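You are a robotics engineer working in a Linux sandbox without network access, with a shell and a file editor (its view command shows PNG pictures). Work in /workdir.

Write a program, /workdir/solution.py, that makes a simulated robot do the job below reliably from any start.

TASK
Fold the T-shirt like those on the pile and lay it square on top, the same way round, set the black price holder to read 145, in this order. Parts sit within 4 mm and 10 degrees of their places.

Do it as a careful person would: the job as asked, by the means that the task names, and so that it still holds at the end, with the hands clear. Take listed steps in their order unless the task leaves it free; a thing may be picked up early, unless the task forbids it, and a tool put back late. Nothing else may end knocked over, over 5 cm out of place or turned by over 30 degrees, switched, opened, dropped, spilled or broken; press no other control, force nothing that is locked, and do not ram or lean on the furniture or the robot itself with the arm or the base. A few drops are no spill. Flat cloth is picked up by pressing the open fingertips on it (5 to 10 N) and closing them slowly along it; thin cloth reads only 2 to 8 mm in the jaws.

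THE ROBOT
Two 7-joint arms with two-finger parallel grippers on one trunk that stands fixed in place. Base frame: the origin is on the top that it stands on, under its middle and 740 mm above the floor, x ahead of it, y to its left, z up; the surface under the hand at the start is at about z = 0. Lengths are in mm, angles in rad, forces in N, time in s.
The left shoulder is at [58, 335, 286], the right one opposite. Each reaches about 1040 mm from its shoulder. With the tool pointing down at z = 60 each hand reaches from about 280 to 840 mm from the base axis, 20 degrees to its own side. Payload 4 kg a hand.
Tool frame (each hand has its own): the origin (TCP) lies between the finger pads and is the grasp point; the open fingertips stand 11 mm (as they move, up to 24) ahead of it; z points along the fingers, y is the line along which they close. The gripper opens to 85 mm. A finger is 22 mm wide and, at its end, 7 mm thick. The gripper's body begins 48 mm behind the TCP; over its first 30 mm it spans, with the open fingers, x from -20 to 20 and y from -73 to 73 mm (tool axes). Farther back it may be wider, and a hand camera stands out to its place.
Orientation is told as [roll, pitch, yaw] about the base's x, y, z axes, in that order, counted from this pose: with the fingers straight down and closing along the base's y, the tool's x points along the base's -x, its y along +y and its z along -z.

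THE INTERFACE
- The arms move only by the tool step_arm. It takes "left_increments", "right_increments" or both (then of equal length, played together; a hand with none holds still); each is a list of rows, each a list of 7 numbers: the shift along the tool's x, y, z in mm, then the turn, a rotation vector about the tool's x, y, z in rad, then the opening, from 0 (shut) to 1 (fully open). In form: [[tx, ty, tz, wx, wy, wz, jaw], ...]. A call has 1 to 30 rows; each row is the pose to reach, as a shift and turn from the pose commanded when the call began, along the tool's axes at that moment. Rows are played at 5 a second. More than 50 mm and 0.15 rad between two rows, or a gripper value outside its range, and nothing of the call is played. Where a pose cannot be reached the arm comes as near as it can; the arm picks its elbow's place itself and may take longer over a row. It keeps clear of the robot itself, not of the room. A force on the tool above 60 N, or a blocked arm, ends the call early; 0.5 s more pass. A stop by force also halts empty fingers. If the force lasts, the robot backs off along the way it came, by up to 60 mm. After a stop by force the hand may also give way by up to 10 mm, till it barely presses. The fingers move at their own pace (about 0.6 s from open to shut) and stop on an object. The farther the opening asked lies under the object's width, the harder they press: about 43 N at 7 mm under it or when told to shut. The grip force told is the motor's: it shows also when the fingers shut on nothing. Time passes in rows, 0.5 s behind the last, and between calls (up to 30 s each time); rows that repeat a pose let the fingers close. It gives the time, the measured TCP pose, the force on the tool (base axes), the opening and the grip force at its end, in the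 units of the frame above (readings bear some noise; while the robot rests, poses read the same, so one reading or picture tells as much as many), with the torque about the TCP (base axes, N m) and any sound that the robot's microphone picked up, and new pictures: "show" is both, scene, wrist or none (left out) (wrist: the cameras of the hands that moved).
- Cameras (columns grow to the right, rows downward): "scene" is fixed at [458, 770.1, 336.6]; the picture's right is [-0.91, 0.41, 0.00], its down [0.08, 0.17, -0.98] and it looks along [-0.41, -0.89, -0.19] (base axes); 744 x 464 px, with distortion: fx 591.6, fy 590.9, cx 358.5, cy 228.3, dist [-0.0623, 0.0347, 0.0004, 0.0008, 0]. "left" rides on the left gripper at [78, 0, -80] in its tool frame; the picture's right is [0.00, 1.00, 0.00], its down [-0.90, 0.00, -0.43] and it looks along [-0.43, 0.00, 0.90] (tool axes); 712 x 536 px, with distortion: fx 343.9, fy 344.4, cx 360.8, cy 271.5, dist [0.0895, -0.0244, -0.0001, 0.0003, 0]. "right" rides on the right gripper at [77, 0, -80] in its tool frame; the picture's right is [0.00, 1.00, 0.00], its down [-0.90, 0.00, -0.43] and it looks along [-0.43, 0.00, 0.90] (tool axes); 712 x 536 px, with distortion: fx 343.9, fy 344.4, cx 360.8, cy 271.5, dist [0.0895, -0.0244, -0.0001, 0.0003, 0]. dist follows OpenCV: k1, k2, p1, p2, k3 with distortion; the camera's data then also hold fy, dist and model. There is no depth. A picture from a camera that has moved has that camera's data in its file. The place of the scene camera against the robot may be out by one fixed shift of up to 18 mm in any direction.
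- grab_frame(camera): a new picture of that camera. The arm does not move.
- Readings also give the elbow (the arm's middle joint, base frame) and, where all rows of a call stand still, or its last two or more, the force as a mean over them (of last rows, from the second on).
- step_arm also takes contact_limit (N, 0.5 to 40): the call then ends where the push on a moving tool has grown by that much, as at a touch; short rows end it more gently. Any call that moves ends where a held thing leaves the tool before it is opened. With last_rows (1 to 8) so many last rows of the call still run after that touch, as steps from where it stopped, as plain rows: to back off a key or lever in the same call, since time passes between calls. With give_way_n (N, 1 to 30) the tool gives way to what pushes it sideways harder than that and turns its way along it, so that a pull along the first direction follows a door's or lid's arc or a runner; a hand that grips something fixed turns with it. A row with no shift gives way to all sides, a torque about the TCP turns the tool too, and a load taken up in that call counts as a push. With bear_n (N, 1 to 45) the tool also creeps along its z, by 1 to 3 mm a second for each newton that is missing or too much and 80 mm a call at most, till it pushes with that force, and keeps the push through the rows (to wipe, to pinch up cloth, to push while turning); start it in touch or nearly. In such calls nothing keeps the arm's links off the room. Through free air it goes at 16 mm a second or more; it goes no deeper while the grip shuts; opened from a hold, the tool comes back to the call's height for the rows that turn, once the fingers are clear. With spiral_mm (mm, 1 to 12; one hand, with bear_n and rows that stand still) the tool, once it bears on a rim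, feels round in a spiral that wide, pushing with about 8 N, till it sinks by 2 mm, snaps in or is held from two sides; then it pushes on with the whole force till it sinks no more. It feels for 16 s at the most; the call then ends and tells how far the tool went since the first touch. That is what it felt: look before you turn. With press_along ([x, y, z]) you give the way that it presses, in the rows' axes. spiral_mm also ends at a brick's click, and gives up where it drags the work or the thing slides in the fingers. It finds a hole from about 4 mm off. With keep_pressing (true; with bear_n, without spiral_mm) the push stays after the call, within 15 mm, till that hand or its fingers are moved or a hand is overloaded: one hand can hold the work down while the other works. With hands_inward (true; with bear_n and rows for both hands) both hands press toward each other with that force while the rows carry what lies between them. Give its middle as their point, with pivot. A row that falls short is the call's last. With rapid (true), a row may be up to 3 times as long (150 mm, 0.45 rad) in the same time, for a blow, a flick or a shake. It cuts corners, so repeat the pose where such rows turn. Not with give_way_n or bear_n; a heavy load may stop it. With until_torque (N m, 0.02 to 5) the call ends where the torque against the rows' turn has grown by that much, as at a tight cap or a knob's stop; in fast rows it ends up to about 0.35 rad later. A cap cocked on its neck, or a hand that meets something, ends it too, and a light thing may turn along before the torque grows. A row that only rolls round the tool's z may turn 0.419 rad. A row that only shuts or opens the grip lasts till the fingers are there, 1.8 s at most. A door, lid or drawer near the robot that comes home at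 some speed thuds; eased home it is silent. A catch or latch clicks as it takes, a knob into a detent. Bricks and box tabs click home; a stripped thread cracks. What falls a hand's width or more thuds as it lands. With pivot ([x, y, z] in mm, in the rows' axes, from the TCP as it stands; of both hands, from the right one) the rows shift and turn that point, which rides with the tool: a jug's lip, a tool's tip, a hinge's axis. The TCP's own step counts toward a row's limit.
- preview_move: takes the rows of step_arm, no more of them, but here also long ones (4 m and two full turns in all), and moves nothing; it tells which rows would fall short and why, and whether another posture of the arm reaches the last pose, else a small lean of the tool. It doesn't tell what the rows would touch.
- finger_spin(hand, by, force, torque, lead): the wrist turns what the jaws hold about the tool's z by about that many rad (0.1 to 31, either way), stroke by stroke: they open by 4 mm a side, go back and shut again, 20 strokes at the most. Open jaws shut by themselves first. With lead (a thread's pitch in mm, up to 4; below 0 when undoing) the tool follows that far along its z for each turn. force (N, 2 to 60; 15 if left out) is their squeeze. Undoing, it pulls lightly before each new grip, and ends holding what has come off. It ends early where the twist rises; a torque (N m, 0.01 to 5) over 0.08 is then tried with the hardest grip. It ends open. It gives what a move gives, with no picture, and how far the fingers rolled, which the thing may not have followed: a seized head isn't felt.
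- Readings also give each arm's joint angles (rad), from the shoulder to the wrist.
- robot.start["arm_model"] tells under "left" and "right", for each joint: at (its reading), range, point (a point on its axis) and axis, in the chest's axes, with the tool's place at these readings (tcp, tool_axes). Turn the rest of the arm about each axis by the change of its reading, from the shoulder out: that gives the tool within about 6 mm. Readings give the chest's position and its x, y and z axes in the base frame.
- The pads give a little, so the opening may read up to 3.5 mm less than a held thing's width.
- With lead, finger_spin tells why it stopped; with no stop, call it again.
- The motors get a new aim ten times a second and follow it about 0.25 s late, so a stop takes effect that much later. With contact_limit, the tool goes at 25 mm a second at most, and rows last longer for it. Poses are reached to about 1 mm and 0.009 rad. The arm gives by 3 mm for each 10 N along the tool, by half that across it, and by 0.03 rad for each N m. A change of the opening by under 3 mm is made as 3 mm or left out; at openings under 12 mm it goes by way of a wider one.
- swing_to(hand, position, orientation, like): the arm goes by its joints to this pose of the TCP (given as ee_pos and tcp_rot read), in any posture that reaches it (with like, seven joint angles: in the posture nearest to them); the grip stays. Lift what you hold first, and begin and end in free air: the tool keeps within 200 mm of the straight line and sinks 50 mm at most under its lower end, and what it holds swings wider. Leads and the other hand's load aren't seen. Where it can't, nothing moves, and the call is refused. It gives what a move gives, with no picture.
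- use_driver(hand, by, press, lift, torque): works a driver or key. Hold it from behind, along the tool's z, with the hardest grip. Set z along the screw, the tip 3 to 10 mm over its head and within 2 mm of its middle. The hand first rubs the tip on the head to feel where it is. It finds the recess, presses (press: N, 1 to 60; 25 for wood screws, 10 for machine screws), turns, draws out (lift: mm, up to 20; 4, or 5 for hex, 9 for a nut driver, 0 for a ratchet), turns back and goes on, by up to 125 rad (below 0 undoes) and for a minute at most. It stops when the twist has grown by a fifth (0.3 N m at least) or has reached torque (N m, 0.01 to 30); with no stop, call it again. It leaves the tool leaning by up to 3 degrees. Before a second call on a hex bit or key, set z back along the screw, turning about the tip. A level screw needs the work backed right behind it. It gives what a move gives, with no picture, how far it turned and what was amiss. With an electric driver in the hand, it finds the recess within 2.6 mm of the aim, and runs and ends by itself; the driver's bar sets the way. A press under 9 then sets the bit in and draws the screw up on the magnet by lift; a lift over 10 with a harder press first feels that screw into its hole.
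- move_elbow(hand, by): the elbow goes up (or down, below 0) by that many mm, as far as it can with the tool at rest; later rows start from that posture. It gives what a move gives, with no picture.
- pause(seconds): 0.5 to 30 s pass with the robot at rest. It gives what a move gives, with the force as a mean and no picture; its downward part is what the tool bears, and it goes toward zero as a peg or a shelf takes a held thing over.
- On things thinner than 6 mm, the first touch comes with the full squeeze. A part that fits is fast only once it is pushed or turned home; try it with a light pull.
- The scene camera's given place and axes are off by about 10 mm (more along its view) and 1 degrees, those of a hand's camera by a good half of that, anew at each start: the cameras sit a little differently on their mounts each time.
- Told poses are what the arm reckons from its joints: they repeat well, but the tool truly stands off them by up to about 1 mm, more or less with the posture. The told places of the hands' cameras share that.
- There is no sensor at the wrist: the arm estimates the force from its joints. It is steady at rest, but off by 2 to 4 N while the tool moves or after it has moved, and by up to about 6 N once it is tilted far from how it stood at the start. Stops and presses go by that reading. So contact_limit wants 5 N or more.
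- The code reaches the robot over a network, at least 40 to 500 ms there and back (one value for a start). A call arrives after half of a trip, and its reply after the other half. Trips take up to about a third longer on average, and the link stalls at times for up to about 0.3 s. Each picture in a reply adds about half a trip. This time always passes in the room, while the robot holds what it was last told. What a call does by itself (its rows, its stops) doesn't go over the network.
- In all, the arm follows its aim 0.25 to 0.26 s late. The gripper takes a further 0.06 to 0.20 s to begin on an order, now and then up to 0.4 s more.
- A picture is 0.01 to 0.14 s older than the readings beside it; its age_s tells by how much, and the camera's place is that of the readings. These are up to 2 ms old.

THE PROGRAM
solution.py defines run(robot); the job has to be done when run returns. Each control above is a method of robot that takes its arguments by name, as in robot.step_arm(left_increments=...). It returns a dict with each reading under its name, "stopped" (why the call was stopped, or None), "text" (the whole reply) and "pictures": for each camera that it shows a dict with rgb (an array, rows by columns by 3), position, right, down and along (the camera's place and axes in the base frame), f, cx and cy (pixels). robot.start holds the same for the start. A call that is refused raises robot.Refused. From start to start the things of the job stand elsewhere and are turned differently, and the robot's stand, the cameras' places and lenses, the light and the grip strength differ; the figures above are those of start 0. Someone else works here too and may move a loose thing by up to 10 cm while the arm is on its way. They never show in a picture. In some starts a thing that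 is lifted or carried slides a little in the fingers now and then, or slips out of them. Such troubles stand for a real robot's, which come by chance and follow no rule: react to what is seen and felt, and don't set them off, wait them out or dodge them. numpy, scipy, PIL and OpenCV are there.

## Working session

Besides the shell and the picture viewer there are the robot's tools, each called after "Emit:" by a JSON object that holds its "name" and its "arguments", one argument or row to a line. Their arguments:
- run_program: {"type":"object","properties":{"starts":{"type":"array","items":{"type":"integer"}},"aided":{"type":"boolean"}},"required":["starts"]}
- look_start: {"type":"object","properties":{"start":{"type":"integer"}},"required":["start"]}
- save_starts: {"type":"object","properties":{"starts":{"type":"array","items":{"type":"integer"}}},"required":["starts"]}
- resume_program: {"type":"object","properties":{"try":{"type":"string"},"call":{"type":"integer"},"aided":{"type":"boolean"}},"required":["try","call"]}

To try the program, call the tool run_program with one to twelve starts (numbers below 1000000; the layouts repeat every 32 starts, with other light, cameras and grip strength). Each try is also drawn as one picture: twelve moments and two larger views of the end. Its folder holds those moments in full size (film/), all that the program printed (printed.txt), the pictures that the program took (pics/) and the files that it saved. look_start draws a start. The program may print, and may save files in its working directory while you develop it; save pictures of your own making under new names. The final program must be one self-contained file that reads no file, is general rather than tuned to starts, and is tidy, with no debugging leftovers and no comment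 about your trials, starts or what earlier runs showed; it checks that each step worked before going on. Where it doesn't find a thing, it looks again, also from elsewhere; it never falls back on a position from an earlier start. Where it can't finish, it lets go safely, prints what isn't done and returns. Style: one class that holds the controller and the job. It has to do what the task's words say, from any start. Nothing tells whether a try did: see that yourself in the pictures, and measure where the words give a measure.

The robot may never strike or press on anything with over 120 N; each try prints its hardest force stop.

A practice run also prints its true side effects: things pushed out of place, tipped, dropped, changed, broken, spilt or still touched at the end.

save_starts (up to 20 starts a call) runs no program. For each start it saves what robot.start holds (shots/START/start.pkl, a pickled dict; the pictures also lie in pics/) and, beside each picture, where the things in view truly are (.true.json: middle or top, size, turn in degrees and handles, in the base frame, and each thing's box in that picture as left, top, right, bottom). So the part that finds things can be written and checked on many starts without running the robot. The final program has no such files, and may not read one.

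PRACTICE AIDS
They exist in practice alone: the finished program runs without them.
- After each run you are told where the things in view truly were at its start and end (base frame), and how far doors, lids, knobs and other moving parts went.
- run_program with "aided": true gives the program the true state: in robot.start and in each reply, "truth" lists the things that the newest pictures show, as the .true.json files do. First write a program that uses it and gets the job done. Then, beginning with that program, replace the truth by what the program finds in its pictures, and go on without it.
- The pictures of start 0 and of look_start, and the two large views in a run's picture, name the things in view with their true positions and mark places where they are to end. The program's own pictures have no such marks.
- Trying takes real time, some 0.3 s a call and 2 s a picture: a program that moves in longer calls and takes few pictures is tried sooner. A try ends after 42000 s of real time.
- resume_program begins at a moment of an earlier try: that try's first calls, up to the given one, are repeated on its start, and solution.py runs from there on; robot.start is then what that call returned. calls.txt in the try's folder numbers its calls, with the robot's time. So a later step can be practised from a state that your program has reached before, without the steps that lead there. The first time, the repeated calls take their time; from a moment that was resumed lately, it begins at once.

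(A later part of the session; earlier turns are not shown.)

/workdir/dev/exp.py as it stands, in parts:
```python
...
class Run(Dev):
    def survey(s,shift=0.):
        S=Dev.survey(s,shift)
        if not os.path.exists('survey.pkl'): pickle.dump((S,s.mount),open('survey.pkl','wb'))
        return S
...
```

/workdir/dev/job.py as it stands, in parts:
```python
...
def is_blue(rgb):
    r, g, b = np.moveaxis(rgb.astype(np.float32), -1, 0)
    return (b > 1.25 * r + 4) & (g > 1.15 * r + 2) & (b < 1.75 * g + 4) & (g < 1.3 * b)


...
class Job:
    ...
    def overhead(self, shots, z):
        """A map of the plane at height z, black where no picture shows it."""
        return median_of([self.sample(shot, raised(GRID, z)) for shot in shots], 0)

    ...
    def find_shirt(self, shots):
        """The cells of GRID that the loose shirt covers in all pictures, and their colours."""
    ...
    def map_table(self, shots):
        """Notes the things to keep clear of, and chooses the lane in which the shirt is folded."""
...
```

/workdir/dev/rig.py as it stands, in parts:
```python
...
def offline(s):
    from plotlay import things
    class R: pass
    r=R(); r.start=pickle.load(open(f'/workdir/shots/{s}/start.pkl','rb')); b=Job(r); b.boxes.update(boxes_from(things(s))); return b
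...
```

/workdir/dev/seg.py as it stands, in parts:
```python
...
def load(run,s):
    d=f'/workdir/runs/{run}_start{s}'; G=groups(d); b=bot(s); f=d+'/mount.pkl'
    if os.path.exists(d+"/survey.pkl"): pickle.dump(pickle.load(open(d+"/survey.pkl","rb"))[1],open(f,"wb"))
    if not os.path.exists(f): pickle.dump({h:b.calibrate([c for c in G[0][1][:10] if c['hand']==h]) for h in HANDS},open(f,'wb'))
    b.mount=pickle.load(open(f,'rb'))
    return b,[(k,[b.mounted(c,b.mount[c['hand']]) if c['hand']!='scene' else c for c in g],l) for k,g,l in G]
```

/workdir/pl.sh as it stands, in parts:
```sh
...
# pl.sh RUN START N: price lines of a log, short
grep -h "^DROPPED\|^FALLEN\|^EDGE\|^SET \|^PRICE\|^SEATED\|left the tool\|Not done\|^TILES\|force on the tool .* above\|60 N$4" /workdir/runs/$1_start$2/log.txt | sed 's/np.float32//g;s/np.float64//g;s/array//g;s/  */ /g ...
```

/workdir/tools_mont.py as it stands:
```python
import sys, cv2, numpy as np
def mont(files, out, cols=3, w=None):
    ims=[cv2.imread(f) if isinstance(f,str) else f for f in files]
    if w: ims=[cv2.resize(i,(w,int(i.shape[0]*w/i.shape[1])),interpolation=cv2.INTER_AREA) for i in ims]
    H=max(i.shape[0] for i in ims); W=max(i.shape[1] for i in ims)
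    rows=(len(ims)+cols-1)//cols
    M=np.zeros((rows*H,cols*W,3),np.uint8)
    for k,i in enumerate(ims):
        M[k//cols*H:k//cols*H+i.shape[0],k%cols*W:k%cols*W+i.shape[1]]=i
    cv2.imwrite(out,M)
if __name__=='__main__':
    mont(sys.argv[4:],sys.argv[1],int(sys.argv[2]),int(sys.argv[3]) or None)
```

Emit:
{"name": "run_program", "arguments": {
  "starts": [322,324,325,326,327,330,333,336,339,341,343,347],
  "aided": true
}}

```text
start 322: the program ran to its end; ended at 667 s after 279 calls; force stops 0; side effects: none; picture: runs/053_start322/film.png
truly, at the start (base frame, mm): blue t-shirt middle [296.0, -200.0, 35.0], its own corners (two of the hem, then the upper outer ends) [[252.0, -193.0, 1.0], [302.0, -173.0, 2.0], [412.0, -191.0, 1.0], [256.0, -258.0, 1.0]], the middle of its top edge [325.0, -201.0, 56.0], 18% lying open; price holder middle [296.0, -507.0, 18.0], turned -55.0 degrees; number tile middle [453.0, -518.0, 35.0], turned 91.0 degrees; number tile middle [393.0, -559.0, 35.0], turned 91.0 degrees; number tile middle [454.0, -598.0, 35.0], turned 91.0 degrees; number board middle [378.0, -559.0, 8.0], turned 91.0 degrees; folded t-shirt middle [289.0, 84.0, 58.0], turned 112.0 degrees; folded t-shirt middle [292.0, 85.0, 37.0], turned 112.0 degrees; folded t-shirt middle [283.0, 88.0, 16.0], turned 111.0 degrees; shirt board middle [287.0, 85.0, 3.0], turned 112.0 degrees
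truly, at the end (base frame, mm): blue t-shirt middle [309.0, 94.0, 84.0], its own corners (two of the hem, then the upper outer ends) [[254.0, 51.0, 78.0], [230.0, 117.0, 77.0], [266.0, 163.0, 85.0], [255.0, 57.0, 98.0]], the middle of its top edge [198.0, 48.0, 70.0], 28% lying open; price holder middle [296.0, -507.0, 18.0], turned -54.0 degrees; number tile middle [324.0, -545.0, 47.0], turned 126.0 degrees; number tile middle [296.0, -507.0, 46.0], turned 125.0 degrees; number tile middle [268.0, -467.0, 45.0], turned 126.0 degrees; number board middle [378.0, -559.0, 8.0], turned 91.0 degrees; brown duster middle [194.0, 347.0, 12.0], its own corners [[230.0, 287.0, 3.0], [239.0, 304.0, 5.0], [258.0, 306.0, 3.0], [242.0, 292.0, 20.0]], 30% lying open

start 324: the program ran to its end; ended at 1101 s after 430 calls; force stops 0; side effects: none; picture: runs/053_start324/film.png
truly, at the start (base frame, mm): blue t-shirt middle [322.0, -200.0, 35.0], its own corners (two of the hem, then the upper outer ends) [[366.0, -207.0, 1.0], [316.0, -227.0, 2.0], [206.0, -210.0, 1.0], [362.0, -142.0, 1.0]], the middle of its top edge [292.0, -199.0, 56.0], 18% lying open; price holder middle [265.0, -497.0, 17.0], turned 29.0 degrees; number tile middle [448.0, -511.0, 35.0], turned 96.0 degrees; number tile middle [392.0, -557.0, 35.0], turned 96.0 degrees; number tile middle [456.0, -591.0, 35.0], turned 96.0 degrees; folded t-shirt middle [297.0, 65.0, 58.0], turned 77.0 degrees; number board middle [377.0, -558.0, 8.0], turned 96.0 degrees; folded t-shirt middle [300.0, 64.0, 37.0], turned 78.0 degrees; folded t-shirt middle [294.0, 75.0, 16.0], turned 77.0 degrees; shirt board middle [296.0, 67.0, 3.0], turned 77.0 degrees
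truly, at the end (base frame, mm): blue t-shirt middle [307.0, 61.0, 85.0], its own corners (two of the hem, then the upper outer ends) [[222.0, 43.0, 74.0], [308.0, 101.0, 76.0], [243.0, 116.0, 84.0], [300.0, 51.0, 73.0]], the middle of its top edge [200.0, 80.0, 70.0], 27% lying open; price holder middle [265.0, -498.0, 17.0], turned 29.0 degrees; number tile middle [222.0, -521.0, 43.0], turned 29.0 degrees; number tile middle [263.0, -498.0, 45.0], turned 29.0 degrees; number tile middle [305.0, -475.0, 47.0], turned 29.0 degrees; number board middle [377.0, -558.0, 8.0], turned 96.0 degrees

start 325: the program ran to its end; ended at 841 s after 306 calls; force stops 0; side effects: none; picture: runs/053_start325/film.png
truly, at the start (base frame, mm): blue t-shirt middle [322.0, -200.0, 35.0], its own corners (two of the hem, then the upper outer ends) [[366.0, -207.0, 1.0], [316.0, -227.0, 2.0], [206.0, -209.0, 1.0], [362.0, -142.0, 1.0]], the middle of its top edge [292.0, -199.0, 56.0], 18% lying open; price holder middle [336.0, -493.0, 18.0], turned -70.0 degrees; number tile middle [459.0, -491.0, 35.0], turned 94.0 degrees; number tile middle [402.0, -535.0, 35.0], turned 94.0 degrees; number tile middle [465.0, -571.0, 35.0], turned 94.0 degrees; number board middle [388.0, -536.0, 8.0], turned 94.0 degrees; folded t-shirt middle [375.0, 84.0, 58.0], turned 64.0 degrees; folded t-shirt middle [378.0, 82.0, 37.0], turned 65.0 degrees; folded t-shirt middle [374.0, 85.0, 16.0], turned 63.0 degrees; shirt board middle [374.0, 86.0, 3.0], turned 64.0 degrees; facecloth middle [154.0, -730.0, 24.0], its own corners [[175.0, -798.0, 18.0], [119.0, -743.0, 3.0], [86.0, -780.0, 9.0], [270.0, -663.0, 13.0]], 21% lying open
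truly, at the end (base frame, mm): blue t-shirt middle [340.0, -267.0, 31.0], its own corners (two of the hem, then the upper outer ends) [[399.0, -300.0, 2.0], [370.0, -205.0, 8.0], [305.0, -237.0, 50.0], [313.0, -287.0, 1.0]], the middle of its top edge [261.0, -250.0, 21.0], 19% lying open; price holder middle [322.0, -496.0, 18.0], turned -63.0 degrees; number tile middle [452.0, -491.0, 35.0], turned 95.0 degrees; number tile middle [402.0, -536.0, 35.0], turned 95.0 degrees; number tile middle [465.0, -571.0, 35.0], turned 95.0 degrees; number board middle [387.0, -537.0, 8.0], turned 95.0 degrees; folded t-shirt middle [375.0, 84.0, 58.0], turned 64.0 degrees; folded t-shirt middle [378.0, 82.0, 37.0], turned 65.0 degrees; folded t-shirt middle [374.0, 85.0, 16.0], turned 63.0 degrees; shirt board middle [374.0, 86.0, 3.0], turned 64.0 degrees

start 326: the program ran to its end; ended at 1093 s after 404 calls; force stops 0; side effects: none; picture: runs/053_start326/film.png
truly, at the start (base frame, mm): blue t-shirt middle [300.0, -197.0, 32.0], its own corners (two of the hem, then the upper outer ends) [[304.0, -276.0, 1.0], [295.0, -204.0, 1.0], [398.0, -148.0, 1.0], [223.0, -252.0, 1.0]], the middle of its top edge [322.0, -113.0, 5.0], 20% lying open; price holder middle [271.0, -472.0, 18.0], turned 170.0 degrees; number tile middle [406.0, -509.0, 35.0], turned 83.0 degrees; number tile middle [342.0, -542.0, 35.0], turned 83.0 degrees; number tile middle [397.0, -588.0, 35.0], turned 83.0 degrees; number board middle [327.0, -540.0, 8.0], turned 83.0 degrees; folded t-shirt middle [334.0, 128.0, 58.0], turned 63.0 degrees; folded t-shirt middle [337.0, 126.0, 37.0], turned 64.0 degrees; facecloth middle [154.0, -730.0, 24.0], its own corners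 [[175.0, -798.0, 18.0], [119.0, -743.0, 3.0], [85.0, -780.0, 9.0], [270.0, -663.0, 13.0]], 21% lying open; folded t-shirt middle [334.0, 130.0, 16.0], turned 62.0 degrees; shirt board middle [334.0, 130.0, 3.0], turned 63.0 degrees
truly, at the end (base frame, mm): blue t-shirt middle [352.0, 116.0, 84.0], its own corners (two of the hem, then the upper outer ends) [[285.0, 134.0, 78.0], [314.0, 190.0, 72.0], [293.0, 137.0, 82.0], [288.0, 116.0, 77.0]], the middle of its top edge [246.0, 157.0, 70.0], 29% lying open; price holder middle [268.0, -473.0, 18.0], turned 169.0 degrees; number tile middle [314.0, -482.0, 47.0], turned 169.0 degrees; number tile middle [267.0, -474.0, 46.0], turned 169.0 degrees; number tile middle [220.0, -464.0, 45.0], turned 169.0 degrees; number board middle [326.0, -543.0, 8.0], turned 82.0 degrees; brown duster middle [194.0, 347.0, 12.0], its own corners [[230.0, 286.0, 3.0], [239.0, 303.0, 5.0], [258.0, 306.0, 3.0], [242.0, 292.0, 20.0]], 30% lying open

start 327: the program ran to its end; ended at 1121 s after 468 calls; force stops 0; side effects: none; picture: runs/053_start327/film.png
truly, at the start (base frame, mm): blue t-shirt middle [296.0, -200.0, 35.0], its own corners (two of the hem, then the upper outer ends) [[252.0, -193.0, 1.0], [302.0, -173.0, 2.0], [411.0, -191.0, 1.0], [256.0, -258.0, 1.0]], the middle of its top edge [325.0, -201.0, 56.0], 18% lying open; price holder middle [270.0, -498.0, 17.0], turned 41.0 degrees; number tile middle [438.0, -508.0, 35.0], turned 95.0 degrees; number tile middle [382.0, -553.0, 35.0], turned 95.0 degrees; number tile middle [445.0, -588.0, 35.0], turned 95.0 degrees; number board middle [367.0, -554.0, 8.0], turned 95.0 degrees; folded t-shirt middle [355.0, 95.0, 58.0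], turned 101.0 degrees; folded t-shirt middle [359.0, 95.0, 37.0], turned 102.0 degrees; folded t-shirt middle [349.0, 93.0, 16.0], turned 100.0 degrees; shirt board middle [354.0, 96.0, 3.0], turned 101.0 degrees; facecloth middle [154.0, -730.0, 24.0], its own corners [[175.0, -798.0, 18.0], [119.0, -743.0, 3.0], [85.0, -780.0, 9.0], [270.0, -663.0, 13.0]], 21% lying open
truly, at the end (base frame, mm): blue t-shirt middle [371.0, 96.0, 84.0], its own corners (two of the hem, then the upper outer ends) [[335.0, 20.0, 75.0], [304.0, 169.0, 81.0], [340.0, 120.0, 81.0], [302.0, 58.0, 69.0]], the middle of its top edge [254.0, 71.0, 70.0], 31% lying open; price holder middle [269.0, -498.0, 17.0], turned 41.0 degrees; number tile middle [232.0, -529.0, 44.0], turned 40.0 degrees; number tile middle [267.0, -495.0, 45.0], turned 41.0 degrees; number tile middle [304.0, -467.0, 47.0], turned 40.0 degrees; number board middle [366.0, -554.0, 8.0], turned 95.0 degrees; brown duster middle [194.0, 347.0, 12.0], its own corners [[230.0, 286.0, 3.0], [239.0, 303.0, 5.0], [258.0, 306.0, 3.0], [242.0, 292.0, 20.0]], 30% lying open

start 330: the program ran to its end; ended at 878 s after 354 calls; force stops 0; side effects: none; picture: runs/053_start330/film.png
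truly, at the start (base frame, mm): blue t-shirt middle [296.0, -200.0, 35.0], its own corners (two of the hem, then the upper outer ends) [[252.0, -193.0, 1.0], [302.0, -173.0, 2.0], [411.0, -191.0, 1.0], [256.0, -258.0, 1.0]], the middle of its top edge [325.0, -201.0, 56.0], 18% lying open; price holder middle [308.0, -475.0, 17.0], turned 172.0 degrees; number tile middle [459.0, -499.0, 35.0], turned 101.0 degrees; number tile middle [407.0, -550.0, 35.0], turned 101.0 degrees; number tile middle [473.0, -578.0, 35.0], turned 101.0 degrees; number board middle [392.0, -552.0, 8.0], turned 101.0 degrees; folded t-shirt middle [301.0, 140.0, 58.0], turned 79.0 degrees; folded t-shirt middle [304.0, 139.0, 37.0], turned 79.0 degrees; folded t-shirt middle [298.0, 151.0, 16.0], turned 78.0 degrees; shirt board middle [300.0, 142.0, 3.0], turned 78.0 degrees
truly, at the end (base frame, mm): blue t-shirt middle [321.0, 127.0, 85.0], its own corners (two of the hem, then the upper outer ends) [[233.0, 91.0, 75.0], [324.0, 223.0, 82.0], [248.0, 146.0, 85.0], [276.0, 145.0, 69.0]], the middle of its top edge [211.0, 157.0, 70.0], 30% lying open; price holder middle [307.0, -475.0, 17.0], turned 173.0 degrees; number tile middle [353.0, -478.0, 47.0], turned 173.0 degrees; number tile middle [305.0, -470.0, 45.0], turned 173.0 degrees; number tile middle [258.0, -465.0, 43.0], turned 173.0 degrees; number board middle [391.0, -553.0, 8.0], turned 100.0 degrees

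start 333: the program ran to its end; ended at 889 s after 344 calls; force stops 0; side effects: none; picture: runs/053_start333/film.png
truly, at the start (base frame, mm): blue t-shirt middle [300.0, -197.0, 32.0], its own corners (two of the hem, then the upper outer ends) [[304.0, -276.0, 1.0], [295.0, -204.0, 1.0], [398.0, -148.0, 1.0], [223.0, -252.0, 1.0]], the middle of its top edge [322.0, -113.0, 5.0], 20% lying open; price holder middle [375.0, -474.0, 17.0], turned 162.0 degrees; number tile middle [474.0, -526.0, 35.0], turned 92.0 degrees; number tile middle [415.0, -568.0, 35.0], turned 92.0 degrees; number tile middle [477.0, -605.0, 35.0], turned 92.0 degrees; folded t-shirt middle [328.0, 106.0, 58.0], turned 88.0 degrees; number board middle [400.0, -568.0, 8.0], turned 92.0 degrees; folded t-shirt middle [332.0, 105.0, 37.0], turned 89.0 degrees; folded t-shirt middle [324.0, 112.0, 16.0], turned 87.0 degrees; shirt board middle [327.0, 107.0, 3.0], turned 88.0 degrees
truly, at the end (base frame, mm): blue t-shirt middle [343.0, 109.0, 86.0], its own corners (two of the hem, then the upper outer ends) [[265.0, 61.0, 70.0], [293.0, 200.0, 90.0], [330.0, 119.0, 75.0], [349.0, 40.0, 85.0]], the middle of its top edge [229.0, 109.0, 70.0], 27% lying open; price holder middle [375.0, -475.0, 17.0], turned 163.0 degrees; number tile middle [420.0, -485.0, 47.0], turned 163.0 degrees; number tile middle [375.0, -470.0, 45.0], turned 163.0 degrees; number tile middle [329.0, -456.0, 43.0], turned 163.0 degrees; number board middle [401.0, -569.0, 8.0], turned 92.0 degrees; brown duster middle [194.0, 347.0, 12.0], its own corners [[230.0, 286.0, 3.0], [239.0, 303.0, 5.0], [258.0, 306.0, 3.0], [242.0, 292.0, 20.0]], 30% lying open

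start 336: the program ran to its end; ended at 634 s after 270 calls; force stops 0; side effects: none; picture: runs/053_start336/film.png
truly, at the start (base frame, mm): blue t-shirt middle [300.0, -197.0, 32.0], its own corners (two of the hem, then the upper outer ends) [[304.0, -276.0, 1.0], [295.0, -204.0, 1.0], [398.0, -148.0, 1.0], [223.0, -252.0, 1.0]], the middle of its top edge [322.0, -113.0, 5.0], 20% lying open; price holder middle [276.0, -514.0, 19.0], turned -80.0 degrees; number tile middle [452.0, -513.0, 35.0], turned 78.0 degrees; number tile middle [385.0, -541.0, 35.0], turned 78.0 degrees; number tile middle [436.0, -592.0, 35.0], turned 78.0 degrees; number board middle [370.0, -538.0, 8.0], turned 78.0 degrees; folded t-shirt middle [363.0, 115.0, 58.0], turned 101.0 degrees; folded t-shirt middle [367.0, 115.0, 37.0], turned 101.0 degrees; shirt board middle [362.0, 116.0, 3.0], turned 101.0 degrees; facecloth middle [154.0, -730.0, 24.0], its own corners [[175.0, -798.0, 18.0], [119.0, -743.0, 3.0], [85.0, -780.0, 9.0], [270.0, -663.0, 13.0]], 21% lying open
truly, at the end (base frame, mm): blue t-shirt middle [368.0, 115.0, 84.0], its own corners (two of the hem, then the upper outer ends) [[308.0, 72.0, 75.0], [301.0, 153.0, 87.0], [322.0, 80.0, 85.0], [359.0, 91.0, 77.0]], the middle of its top edge [261.0, 85.0, 70.0], 27% lying open; price holder middle [277.0, -516.0, 19.0], turned -80.0 degrees; number tile middle [285.0, -563.0, 47.0], turned 100.0 degrees; number tile middle [276.0, -516.0, 47.0], turned 100.0 degrees; number tile middle [269.0, -469.0, 47.0], turned 100.0 degrees; number board middle [372.0, -539.0, 8.0], turned 79.0 degrees

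start 339: the program ran to its end; ended at 2692 s after 1018 calls; force stops 0; side effects: shirt pile tipped; shirt pile tipped; shirt pile tipped; shirt pile on the floor; shirt pile on the floor; shirt pile on the floor; picture: runs/053_start339/film.png
truly, at the start (base frame, mm): blue t-shirt middle [318.0, -203.0, 32.0], its own corners (two of the hem, then the upper outer ends) [[314.0, -124.0, 1.0], [323.0, -196.0, 1.0], [220.0, -252.0, 1.0], [395.0, -148.0, 1.0]], the middle of its top edge [296.0, -287.0, 5.0], 20% lying open; price holder middle [263.0, -605.0, 17.0], turned -160.0 degrees; number tile middle [427.0, -517.0, 35.0], turned 94.0 degrees; number tile middle [370.0, -561.0, 35.0], turned 94.0 degrees; number tile middle [433.0, -597.0, 35.0], turned 94.0 degrees; number board middle [355.0, -562.0, 8.0], turned 94.0 degrees; folded t-shirt middle [394.0, 60.0, 58.0], turned 98.0 degrees; folded t-shirt middle [398.0, 60.0, 37.0], turned 99.0 degrees; shirt board middle [392.0, 62.0, 3.0], turned 98.0 degrees; facecloth middle [154.0, -730.0, 24.0], its own corners [[175.0, -798.0, 18.0], [119.0, -743.0, 3.0], [85.0, -780.0, 9.0], [270.0, -663.0, 13.0]], 21% lying open
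truly, at the end (base frame, mm): blue t-shirt middle [318.0, -203.0, 32.0], its own corners (two of the hem, then the upper outer ends) [[314.0, -124.0, 1.0], [323.0, -196.0, 1.0], [220.0, -252.0, 1.0], [395.0, -148.0, 1.0]], the middle of its top edge [296.0, -287.0, 5.0], 20% lying open; price holder middle [263.0, -605.0, 17.0], turned -160.0 degrees; number tile middle [427.0, -517.0, 35.0], turned 94.0 degrees; number tile middle [370.0, -561.0, 35.0], turned 94.0 degrees; number tile middle [433.0, -597.0, 35.0], turned 94.0 degrees; number board middle [355.0, -562.0, 8.0], turned 94.0 degrees

start 341: the program ran to its end; ended at 935 s after 339 calls; force stops 0; side effects: none; picture: runs/053_start341/film.png
truly, at the start (base frame, mm): blue t-shirt middle [204.0, -200.0, 35.0], its own corners (two of the hem, then the upper outer ends) [[248.0, -207.0, 1.0], [198.0, -227.0, 2.0], [88.0, -209.0, 1.0], [244.0, -142.0, 1.0]], the middle of its top edge [175.0, -199.0, 56.0], 18% lying open; price holder middle [216.0, 141.0, 18.0], turned 139.0 degrees; number tile middle [65.0, 116.0, 35.0], turned -88.0 degrees; number tile middle [124.0, 157.0, 35.0], turned -88.0 degrees; number tile middle [63.0, 195.0, 35.0], turned -88.0 degrees; facecloth middle [346.0, 330.0, 24.0], its own corners [[325.0, 398.0, 18.0], [381.0, 343.0, 3.0], [414.0, 380.0, 9.0], [230.0, 263.0, 13.0]], 21% lying open; blue narrow plug middle [627.0, 177.0, 12.0], turned -90.0 degrees; first lead board middle [606.0, 130.0, 3.0], turned -90.0 degrees; green narrow plug middle [627.0, 116.0, 12.0], turned -90.0 degrees; orange round plug middle [629.0, 55.0, 12.0], turned -90.0 degrees; number board middle [139.0, 158.0, 8.0], turned -88.0 degrees
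truly, at the end (base frame, mm): blue t-shirt middle [343.0, -197.0, 27.0], its own corners (two of the hem, then the upper outer ends) [[413.0, -164.0, 2.0], [384.0, -255.0, 7.0], [302.0, -276.0, 26.0], [330.0, -157.0, 12.0]], the middle of its top edge [391.0, -211.0, 2.0], 20% lying open; price holder middle [216.0, 141.0, 18.0], turned 139.0 degrees; number tile middle [65.0, 116.0, 35.0], turned -88.0 degrees; number tile middle [124.0, 157.0, 35.0], turned -88.0 degrees; number tile middle [63.0, 195.0, 35.0], turned -88.0 degrees; facecloth middle [346.0, 330.0, 24.0], its own corners [[325.0, 398.0, 18.0], [381.0, 343.0, 3.0], [414.0, 380.0, 9.0], [230.0, 263.0, 13.0]], 21% lying open; folded t-shirt middle [124.0, -544.0, 58.0], turned -101.0 degrees; yellow lead middle [567.0, -501.0, 9.0]; folded t-shirt middle [120.0, -542.0, 37.0], turned -100.0 degrees; orange round plug middle [629.0, 55.0, 12.0], turned -90.0 degrees

start 343: the program ran to its end; ended at 994 s after 428 calls; force stops 0; side effects: none; picture: runs/053_start343/film.png
truly, at the start (base frame, mm): blue t-shirt middle [322.0, -200.0, 35.0], its own corners (two of the hem, then the upper outer ends) [[366.0, -207.0, 1.0], [316.0, -227.0, 2.0], [206.0, -209.0, 1.0], [362.0, -142.0, 1.0]], the middle of its top edge [292.0, -199.0, 56.0], 18% lying open; price holder middle [298.0, -531.0, 19.0], turned 87.0 degrees; number tile middle [440.0, -497.0, 35.0], turned 87.0 degrees; number tile middle [378.0, -534.0, 35.0], turned 87.0 degrees; number tile middle [436.0, -577.0, 35.0], turned 87.0 degrees; number board middle [363.0, -534.0, 8.0], turned 87.0 degrees; folded t-shirt middle [355.0, 92.0, 58.0], turned 84.0 degrees; folded t-shirt middle [358.0, 91.0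, 37.0], turned 85.0 degrees; folded t-shirt middle [351.0, 101.0, 16.0], turned 83.0 degrees; shirt board middle [354.0, 93.0, 3.0], turned 84.0 degrees
truly, at the end (base frame, mm): blue t-shirt middle [369.0, 95.0, 84.0], its own corners (two of the hem, then the upper outer ends) [[306.0, 87.0, 75.0], [343.0, 134.0, 79.0], [343.0, 140.0, 82.0], [364.0, 130.0, 75.0]], the middle of its top edge [250.0, 118.0, 70.0], 25% lying open; price holder middle [297.0, -532.0, 19.0], turned 88.0 degrees; number tile middle [296.0, -579.0, 47.0], turned 88.0 degrees; number tile middle [298.0, -531.0, 47.0], turned 88.0 degrees; number tile middle [299.0, -484.0, 47.0], turned 88.0 degrees; number board middle [361.0, -534.0, 8.0], turned 88.0 degrees; brown duster middle [194.0, 347.0, 12.0], its own corners [[230.0, 287.0, 3.0], [239.0, 304.0, 5.0], [258.0, 306.0, 3.0], [242.0, 292.0, 20.0]], 30% lying open

start 347: the program ran to its end; ended at 1231 s after 460 calls; force stops 0; side effects: none; picture: runs/053_start347/film.png
truly, at the start (base frame, mm): blue t-shirt middle [318.0, -203.0, 32.0], its own corners (two of the hem, then the upper outer ends) [[314.0, -124.0, 1.0], [323.0, -196.0, 1.0], [220.0, -252.0, 1.0], [395.0, -148.0, 1.0]], the middle of its top edge [296.0, -287.0, 5.0], 20% lying open; price holder middle [310.0, -471.0, 19.0], turned -1.0 degrees; number tile middle [413.0, -495.0, 35.0], turned 87.0 degrees; number tile middle [352.0, -532.0, 35.0], turned 87.0 degrees; number tile middle [410.0, -575.0, 35.0], turned 87.0 degrees; number board middle [337.0, -531.0, 8.0], turned 87.0 degrees; folded t-shirt middle [356.0, 95.0, 58.0], turned 100.0 degrees; folded t-shirt middle [359.0, 95.0, 37.0], turned 101.0 degrees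; folded t-shirt middle [349.0, 92.0, 16.0], turned 99.0 degrees; shirt board middle [354.0, 96.0, 3.0], turned 100.0 degrees; facecloth middle [154.0, -730.0, 24.0], its own corners [[175.0, -798.0, 18.0], [119.0, -743.0, 3.0], [86.0, -780.0, 9.0], [270.0, -663.0, 13.0]], 21% lying open
truly, at the end (base frame, mm): blue t-shirt middle [349.0, -245.0, 33.0], its own corners (two of the hem, then the upper outer ends) [[459.0, -232.0, 3.0], [330.0, -191.0, 3.0], [320.0, -231.0, 17.0], [364.0, -311.0, 1.0]], the middle of its top edge [318.0, -255.0, 8.0], 19% lying open; price holder middle [310.0, -471.0, 19.0], turned -1.0 degrees; number tile middle [413.0, -495.0, 35.0], turned 87.0 degrees; number tile middle [352.0, -532.0, 35.0], turned 87.0 degrees; number tile middle [410.0, -575.0, 35.0], turned 87.0 degrees; number board middle [337.0, -531.0, 8.0], turned 87.0 degrees; folded t-shirt middle [354.0, 94.0, 58.0], turned 100.0 degrees; folded t-shirt middle [359.0, 95.0, 37.0], turned 101.0 degrees; folded t-shirt middle [349.0, 92.0, 16.0], turned 99.0 degrees; shirt board middle [354.0, 96.0, 3.0], turned 100.0 degrees
```

```bash
cd /workdir && cat summ.sh snaps.py aft.py | cut -c1-260; for s in 322 324 325 326 327 330 333 336 339 341 343 347; do echo "== $s: $(grep -h '^DO \|^CYCLE\|^LATE\|^MISFIT\|^PRICE\|^Not\|^LAID\|^SPAN' runs/053_start$s/log.txt | sed 's/^DO //;s/^SPAN \([0-9]*\).*/\1/;s/MISFIT.*/MISFIT/;s/np.True_/T/g;s/True/T/g;s/False/F/g' | tr '\n' ';' | cut -c1-520)"; done; grep -h "^MAP" runs/053_start339/log.txt
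```

```text
#!/bin/bash
for d in $(ls -d /workdir/runs/$1_start* | sort -t t -k3 -n); do echo "== ${d##*start} $(grep -o 'T=[0-9]*' $d/log.txt | tail -1) $(grep -c 'out of reach' $d/log.txt)oor $(grep -cE 'left the|slipp|lost' $d/log.txt)slip" $(grep -E "^(${2:-DO|SPAN|RESULT})" $d/l
import sys,glob,cv2,numpy as np
from tools_mont import mont
run=sys.argv[1]; cols=int(sys.argv[2]); w=int(sys.argv[3]); sel=sys.argv[4:]
D=sorted(glob.glob(f'/workdir/runs/{run}_start*'),key=lambda d:int(d.split('start')[-1])); ims=[]
for d in D:
    if sel and not sel[0].startswith('-') and d.split('start')[-1] not in sel: continue
    F=sorted(glob.glob(d+'/s[0-9]*.png'))
    if sel and sel[0].startswith('-'): n=-int(sel[0]); F=F[-n:]; ims+=[cv2.imread(f) for f in F]+[np.zeros((320,320,3),np.uint8)]*(n-len(F))
    else: ims+=[cv2.imread(f) for f in F]
mont(ims,'/workdir/view/a.jpg',cols,w)
import sys,glob,pickle,cv2,numpy as np
sys.path.insert(0,'/workdir/dev')
from tools_mont import mont
from job import *
def orth(S,pile,z=95,s=1.):
    g=np.stack(np.meshgrid(np.arange(160,-160,-s),np.arange(160,-160,-s),indexing='ij'),-1)
    P=raised(placed(g,pile),z); out=[]
    for c in S:
        uv=Job.project(c,P).astype(np.float32); out.append(cv2.remap(c['rgb'],uv[...,0],uv[...,1],1)[...,::-1].copy())
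    return out
if __name__=='__main__':
    ims=[]; views=[int(v) for v in sys.argv[4].split(',')]
    for f in sorted(glob.glob(f'/workdir/runs/{sys.argv[1]}*/after*.pkl'),key=lambda f:(int(f.split('start')[1].split('/')[0]),f)):
        S,pile,T=pickle.load(open(f,'rb')); O=orth(S,pile,85)
        for v in views:
            im=O[min(v,len(O)-1)]; cv2.rectangle(im,(160-94,160-114),(160+94,160+114),(0,255,0)); cv2.putText(im,f.split('start')[1][:-4].replace('after',''),(2,14),0,.5,(255,255,255)); ims.append(im)
    mont(ims,'/workdir/view/b.jpg',int(sys.argv[2]),int(sys.argv[3]))
== 322: 475;apex;306;hem;304;quarter;306;LAID T 94 2313;grips;grips;grips;CYCLE (T, T, T) 128 3174;MISFIT;PRICE T 278 3895;
== 324: 470;hem;302;quarter;291;LAID T 82 1920;grips;grips;grips;CYCLE (T, T, T) 120 2794;MISFIT;525;apex;349;hem;283;hem;309;LAID T 240 5516;grips;grips;grips;CYCLE (T, T, T) 278 6268;MISFIT;PRICE T 429 6817;
== 325: 430;apex;452;apex;323;hem;314;shoulders;88;hem;375;shoulders;491;apex;309;hem;536;shoulders;312;hem;297;quarter;287;LAID F 213 5780;CYCLE (F, F, F) 213 5780;LAID T 216 5785;grips;grips;grips;CYCLE (T, T, T) 259 6583;MISFIT;LATE;
== 326: 448;hem;339;hem;299;LAID T 84 2195;grips;grips;grips;CYCLE (T, T, F) 117 3006;494;apex;350;apex;429;hem;295;quarter;289;LAID T 209 5324;grips;grips;grips;CYCLE (T, T, T) 247 6032;MISFIT;PRICE T 403 6807;
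== 327: 470;hem;340;hem;254;shoulders;398;hem;301;LAID T 105 2389;grips;grips;grips;CYCLE (T, T, T) 143 3025;MISFIT;454;hem;346;quarter;339;hem;268;LAID T 271 5887;grips;grips;grips;CYCLE (T, T, T) 314 6566;MISFIT;PRICE T 467 7061;
== 330: 470;hem;346;quarter;344;hem;282;shoulders;461;hem;273;quarter;280;hem;265;quarter;250;LAID T 152 3610;grips;grips;grips;CYCLE (T, T, T) 189 4296;MISFIT;PRICE T 353 5015;
== 333: 472;hem;325;quarter;273;LAID T 81 2170;grips;grips;grips;CYCLE (T, T, T) 117 2898;MISFIT;PRICE T 343 3681;
== 336: 427;hem;317;hem;293;LAID T 82 1896;grips;grips;grips;CYCLE (T, T, T) 118 2634;MISFIT;PRICE T 269 3251;
== 339: LAID F 249 670;CYCLE (F, F, F) 249 670;LAID F 480 1256;CYCLE (F, F, F) 480 1256;LAID F 710 1912;CYCLE (F, F, F) 710 1912;LAID F 943 2392;CYCLE (F, F, F) 943 2392;Not done: the shirt does not lie folded on the pile, and the price is not set.;
== 341: 441;apex;531;apex;306;hem;289;shoulders;393;LAID T 107 2937;grips;grips;grips;CYCLE (T, T, T) 145 3689;MISFIT;525;apex;329;hem;275;LAID T 259 6318;grips;grips;grips;CYCLE (T, T, T) 294 6952;MISFIT;LATE;
== 343: 411;hem;335;hem;286;LAID T 82 2044;grips;grips;grips;CYCLE (T, T, T) 118 2847;MISFIT;495;apex;313;hem;284;LAID T 225 5085;grips;grips;grips;CYCLE (T, T, T) 272 5896;MISFIT;PRICE T 427 6441;
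== 347: 517;hem;341;hem;271;LAID T 81 1916;grips;grips;grips;CYCLE (T, T, T) 118 2460;MISFIT;499;apex;339;hem;264;LAID T 226 4968;grips;grips;grips;CYCLE (T, T, T) 260 5742;MISFIT;481;apex;353;hem;287;quarter;276;LAID T 382 7818;grips;grips;grips;CYCLE (T, T, T) 418 8290;MISFIT;LATE;
MAP (array([392.56,  61.72,  -2.98]), np.float32(0.87987745), np.float64(778.0), np.float64(-571.1767797419972))
```

View /workdir/runs/053_start339/film.png

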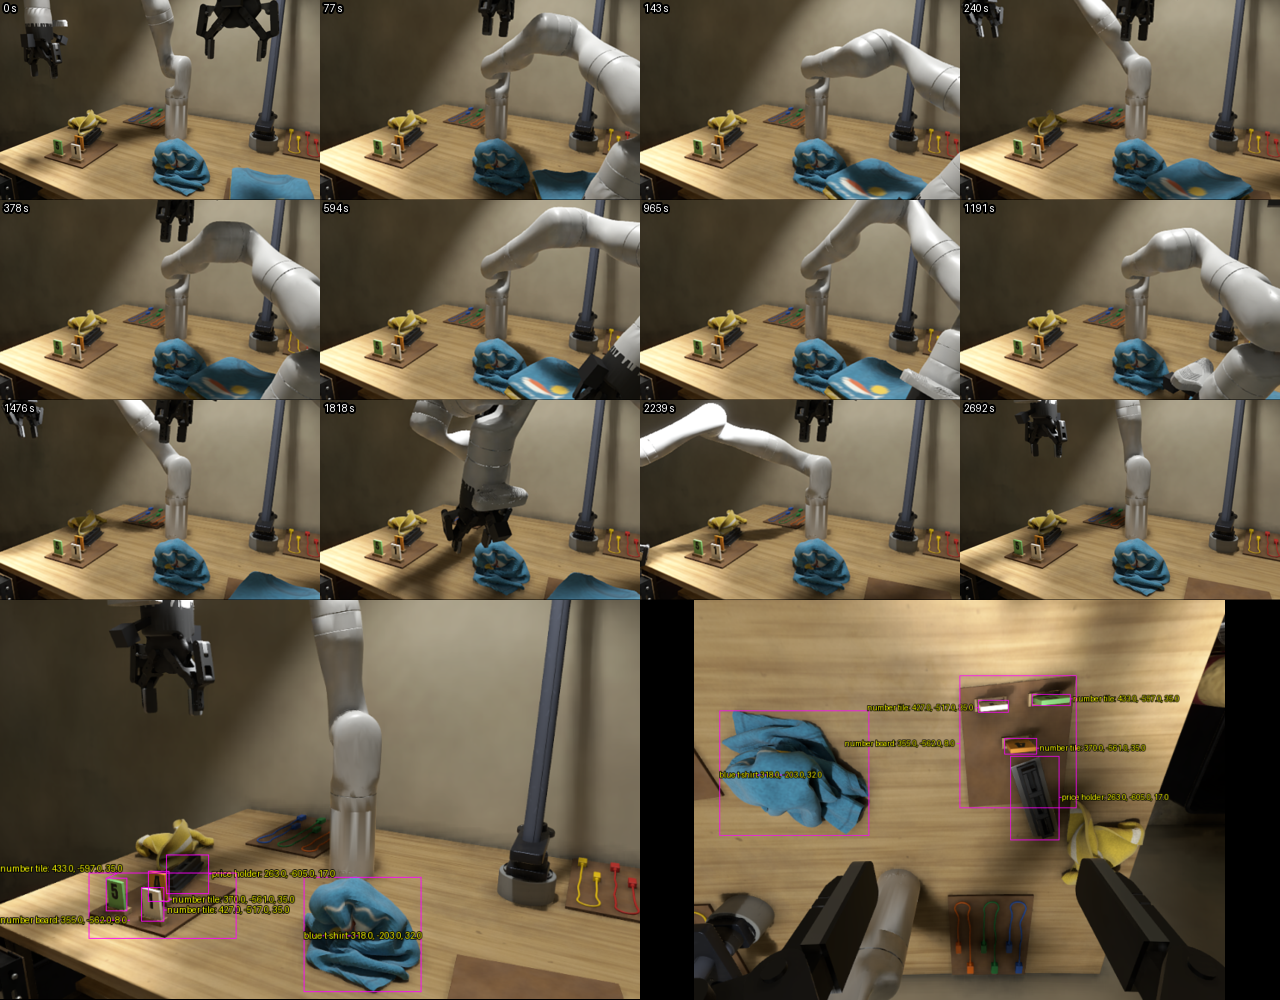

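```bash
cd /workdir/dev && cat > t45.py <<'E'
from rig import *
b=offline(1); b.boxes={k:v for k,v in b.boxes.items() if k in('foot','pole')}; job.note=lambda *a:None
S,mount=pickle.load(open(f'../runs/{sys.argv[1]}/survey.pkl','rb')); b.map_table(S); m,v=b.find_shirt(S)
im=b.overhead(S,0.).astype(np.uint8)[...,::-1].copy(); cv2.drawContours(im,cv2.findContours(m.astype(np.uint8),0,1)[0],-1,(255,255,255),1)
im2=(np.mean([is_blue(np.nan_to_num(x)) for x in v],0)*255*2).clip(0,255).astype(np.uint8)
cv2.imwrite('../view/a.jpg',np.vstack([im,np.dstack([im2]*3)])); print(mount,m.sum()*4)
E
python3 t45.py 053_start339; grep -v "^\[" ../runs/053_start339/log.txt | head -8 | cut -c1-200
```

```text
{'left': array([ 4.84,  2.81, -2.25,  0.87,  2.77, -3.45]), 'right': array([-4.4 , -2.24,  4.74,  4.69,  3.14, -6.99])} 33488
MAP (array([392.56,  61.72,  -2.98]), np.float32(0.87987745), np.float64(778.0), np.float64(-571.1767797419972))
FIT (np.float64(0.5), 64, np.float64(0.388448))
pick cost 1166.3 worst 20.1 r [2.02,-0.51,0.05] [2.02,-0.24,0.13] [2.17,-0.54,0.08] [1.73,0.55,-0.41] [1.92,-0.28,-0.27] [1.84,-0.02,0.06] [1.72,0.04,0.29]
carry cost 163.1 worst 20.1 r [2.0,-0.47,-0.02]
FIT (np.float64(0.39), 76, np.float64(0.349248))
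pick cost 20.7 worst 1.9 r [1.6,-0.62,-0.28] [1.65,-0.5,-0.12] [1.3,-0.48,-0.39] [1.33,0.27,0.03] [1.32,0.12,-0.4] [1.32,0.03,-0.07] [1.32,0.01,-0.01]
FIT (np.float64(0.49), 18, np.float64(0.397024))
pick cost 1336.3 worst 21.5 r [2.07,-0.53,0.08] [2.05,-0.25,0.16] [2.01,-0.55,0.04] [1.75,0.56,-0.41] [2.01,-0.26,-0.29] [1.97,-0.01,0.07] [1.82,0.09,0.33]
```

View /workdir/view/a.jpg

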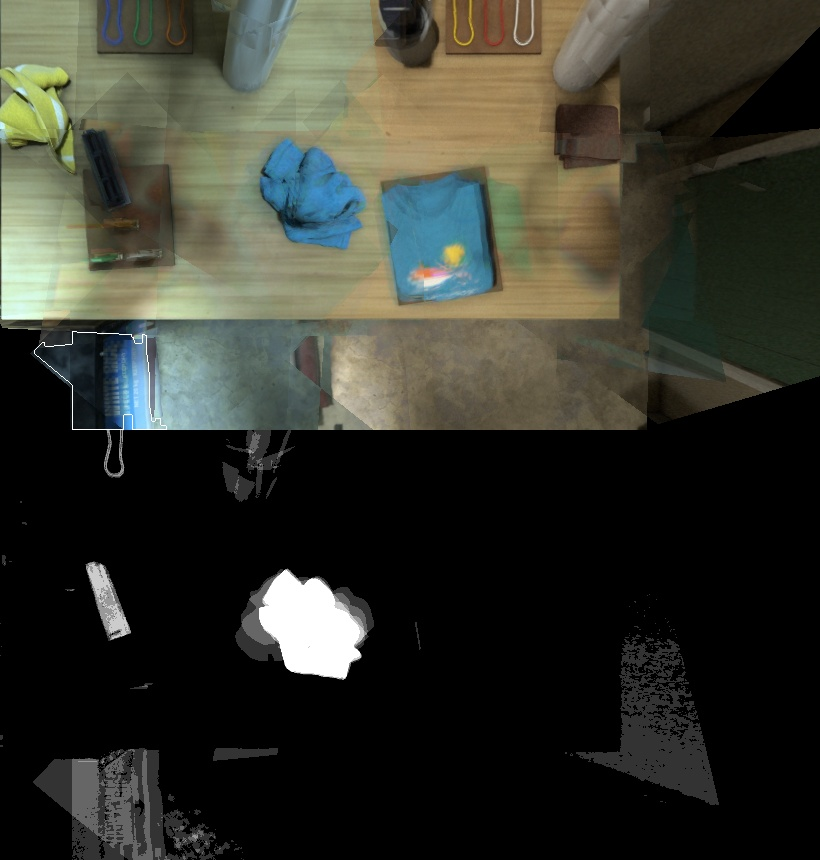

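```bash
cd /workdir && echo "terms: outx outy sizex sizey stick fill low high collarx collary clear"; for s in 322 324 325 326 327 330 333 336 341 343 347; do grep -h "^MISFIT" runs/053_start$s/log.txt | sed "s/^MISFIT/$s/" | tr -d '[]' | awk '{printf "%s",$1; for(i=2;i<=NF;i++) printf " %6.1f",$i; print ""}'; done; python3 aft.py 053 6 300 1; grep -h "^MAP" runs/0[45]*/log.txt | sed 's/np.float[0-9]*//g;s/array//;s/[][(),]//g' | awk '{printf "%d/%d ",$6,$7}'
```

```text
terms: outx outy sizex sizey stick fill low high collarx collary clear
322   -7.5  -11.5  -17.4  -17.0   -9.0   -5.3  -16.0   -8.0   -7.0   -9.0  -13.6
324  -22.5  -18.5    0.2  -14.9   -6.9   -5.2  -19.4   -4.0   -5.0  -11.0  -18.6
324  -19.5   -9.5   -4.5  -19.9   -6.9   -5.3  -18.0  -10.0   -8.0  -20.0  -13.4
325  -16.5   -6.5  -11.0  -21.2   -0.1   -3.4  -14.0   -6.0  -15.0   29.0   -2.3
326  -18.5    0.5   -4.6   -9.9   -1.6   -4.0  -18.0   -4.0   -7.0   -5.0  -16.0
327  -14.5    0.5   -6.8   -7.7    0.4   -1.0  -12.0    4.0  -14.0    2.0  -14.7
327  -12.5   -1.5  -19.5  -14.1   -2.4   -3.1  -12.0  -12.0  -19.0  -18.0  -17.9
330  -10.5   -1.5   -7.7   -3.6   -6.6   -3.6  -14.0   -2.0   -2.0  -14.0  -17.5
333  -16.5  -11.5   -9.7  -14.2   -1.5   -5.5  -14.0   -4.0  -15.0  -20.0  -17.6
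336  -14.5  -14.5  -17.4  -14.8   -7.9   -5.2  -16.0  -12.0  -14.0  -12.0  -12.6
341   -8.5   -8.5  -14.6  -21.4   -3.4   -4.4  -20.0    4.0  -18.0   -1.0  -15.2
341  -24.5   -4.5   -4.4  -22.7   -4.3   -4.8  -14.0    4.0   -4.0   -4.0  -17.9
343  -14.5  -15.5  -17.4  -17.0   -5.0   -5.1  -18.0  -12.0  -21.0    2.0  -10.6
343  -17.5  -16.5  -12.8   -9.8   -7.7   -5.6  -18.0   -8.0   -8.0   -1.0  -19.0
347  -14.5    5.5  -16.0  -10.5   -3.9   -3.8  -10.0  -10.0  -22.0  -10.0  -18.4
347  -23.5   -9.5   -0.4  -14.1   -8.4   -5.3  -14.0   -6.0    3.0    0.0  -13.3
347  -10.5   -4.5  -19.5  -14.1   -4.4   -3.4  -12.0  -16.0  -21.0   11.0  -10.9
746/-106 746/-177 558/-270 560/-203 558/-242 746/-181 570/-242 572/-242 746/-107 560/-229 558/-250 558/-268 558/-203 558/-250 560/-252 558/-246 556/-243 558/-224 560/-220 744/-180 746/-134 560/-235 744/-193 558/-277 558/-277 560/-228 558/-216 560/-260 560/-215 560/-204 558/-285 558/-253 746/-186 746/-196 558/-233 560/-253 558/-247 744/-199 746/-138 558/-234 560/-223 558/-251 560/-222 746/-198 560/-247 560/-237 560/-237 562/-269 558/-200 746/-200 560/-222 746/-198 560/-237 558/-235 558/-248 558/-256 558/-223 558/-248 560/-245 558/-236 558/-237 558/-195 560/-227 558/-223 778/-571 744/-203 558/-237 558/-241 
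```

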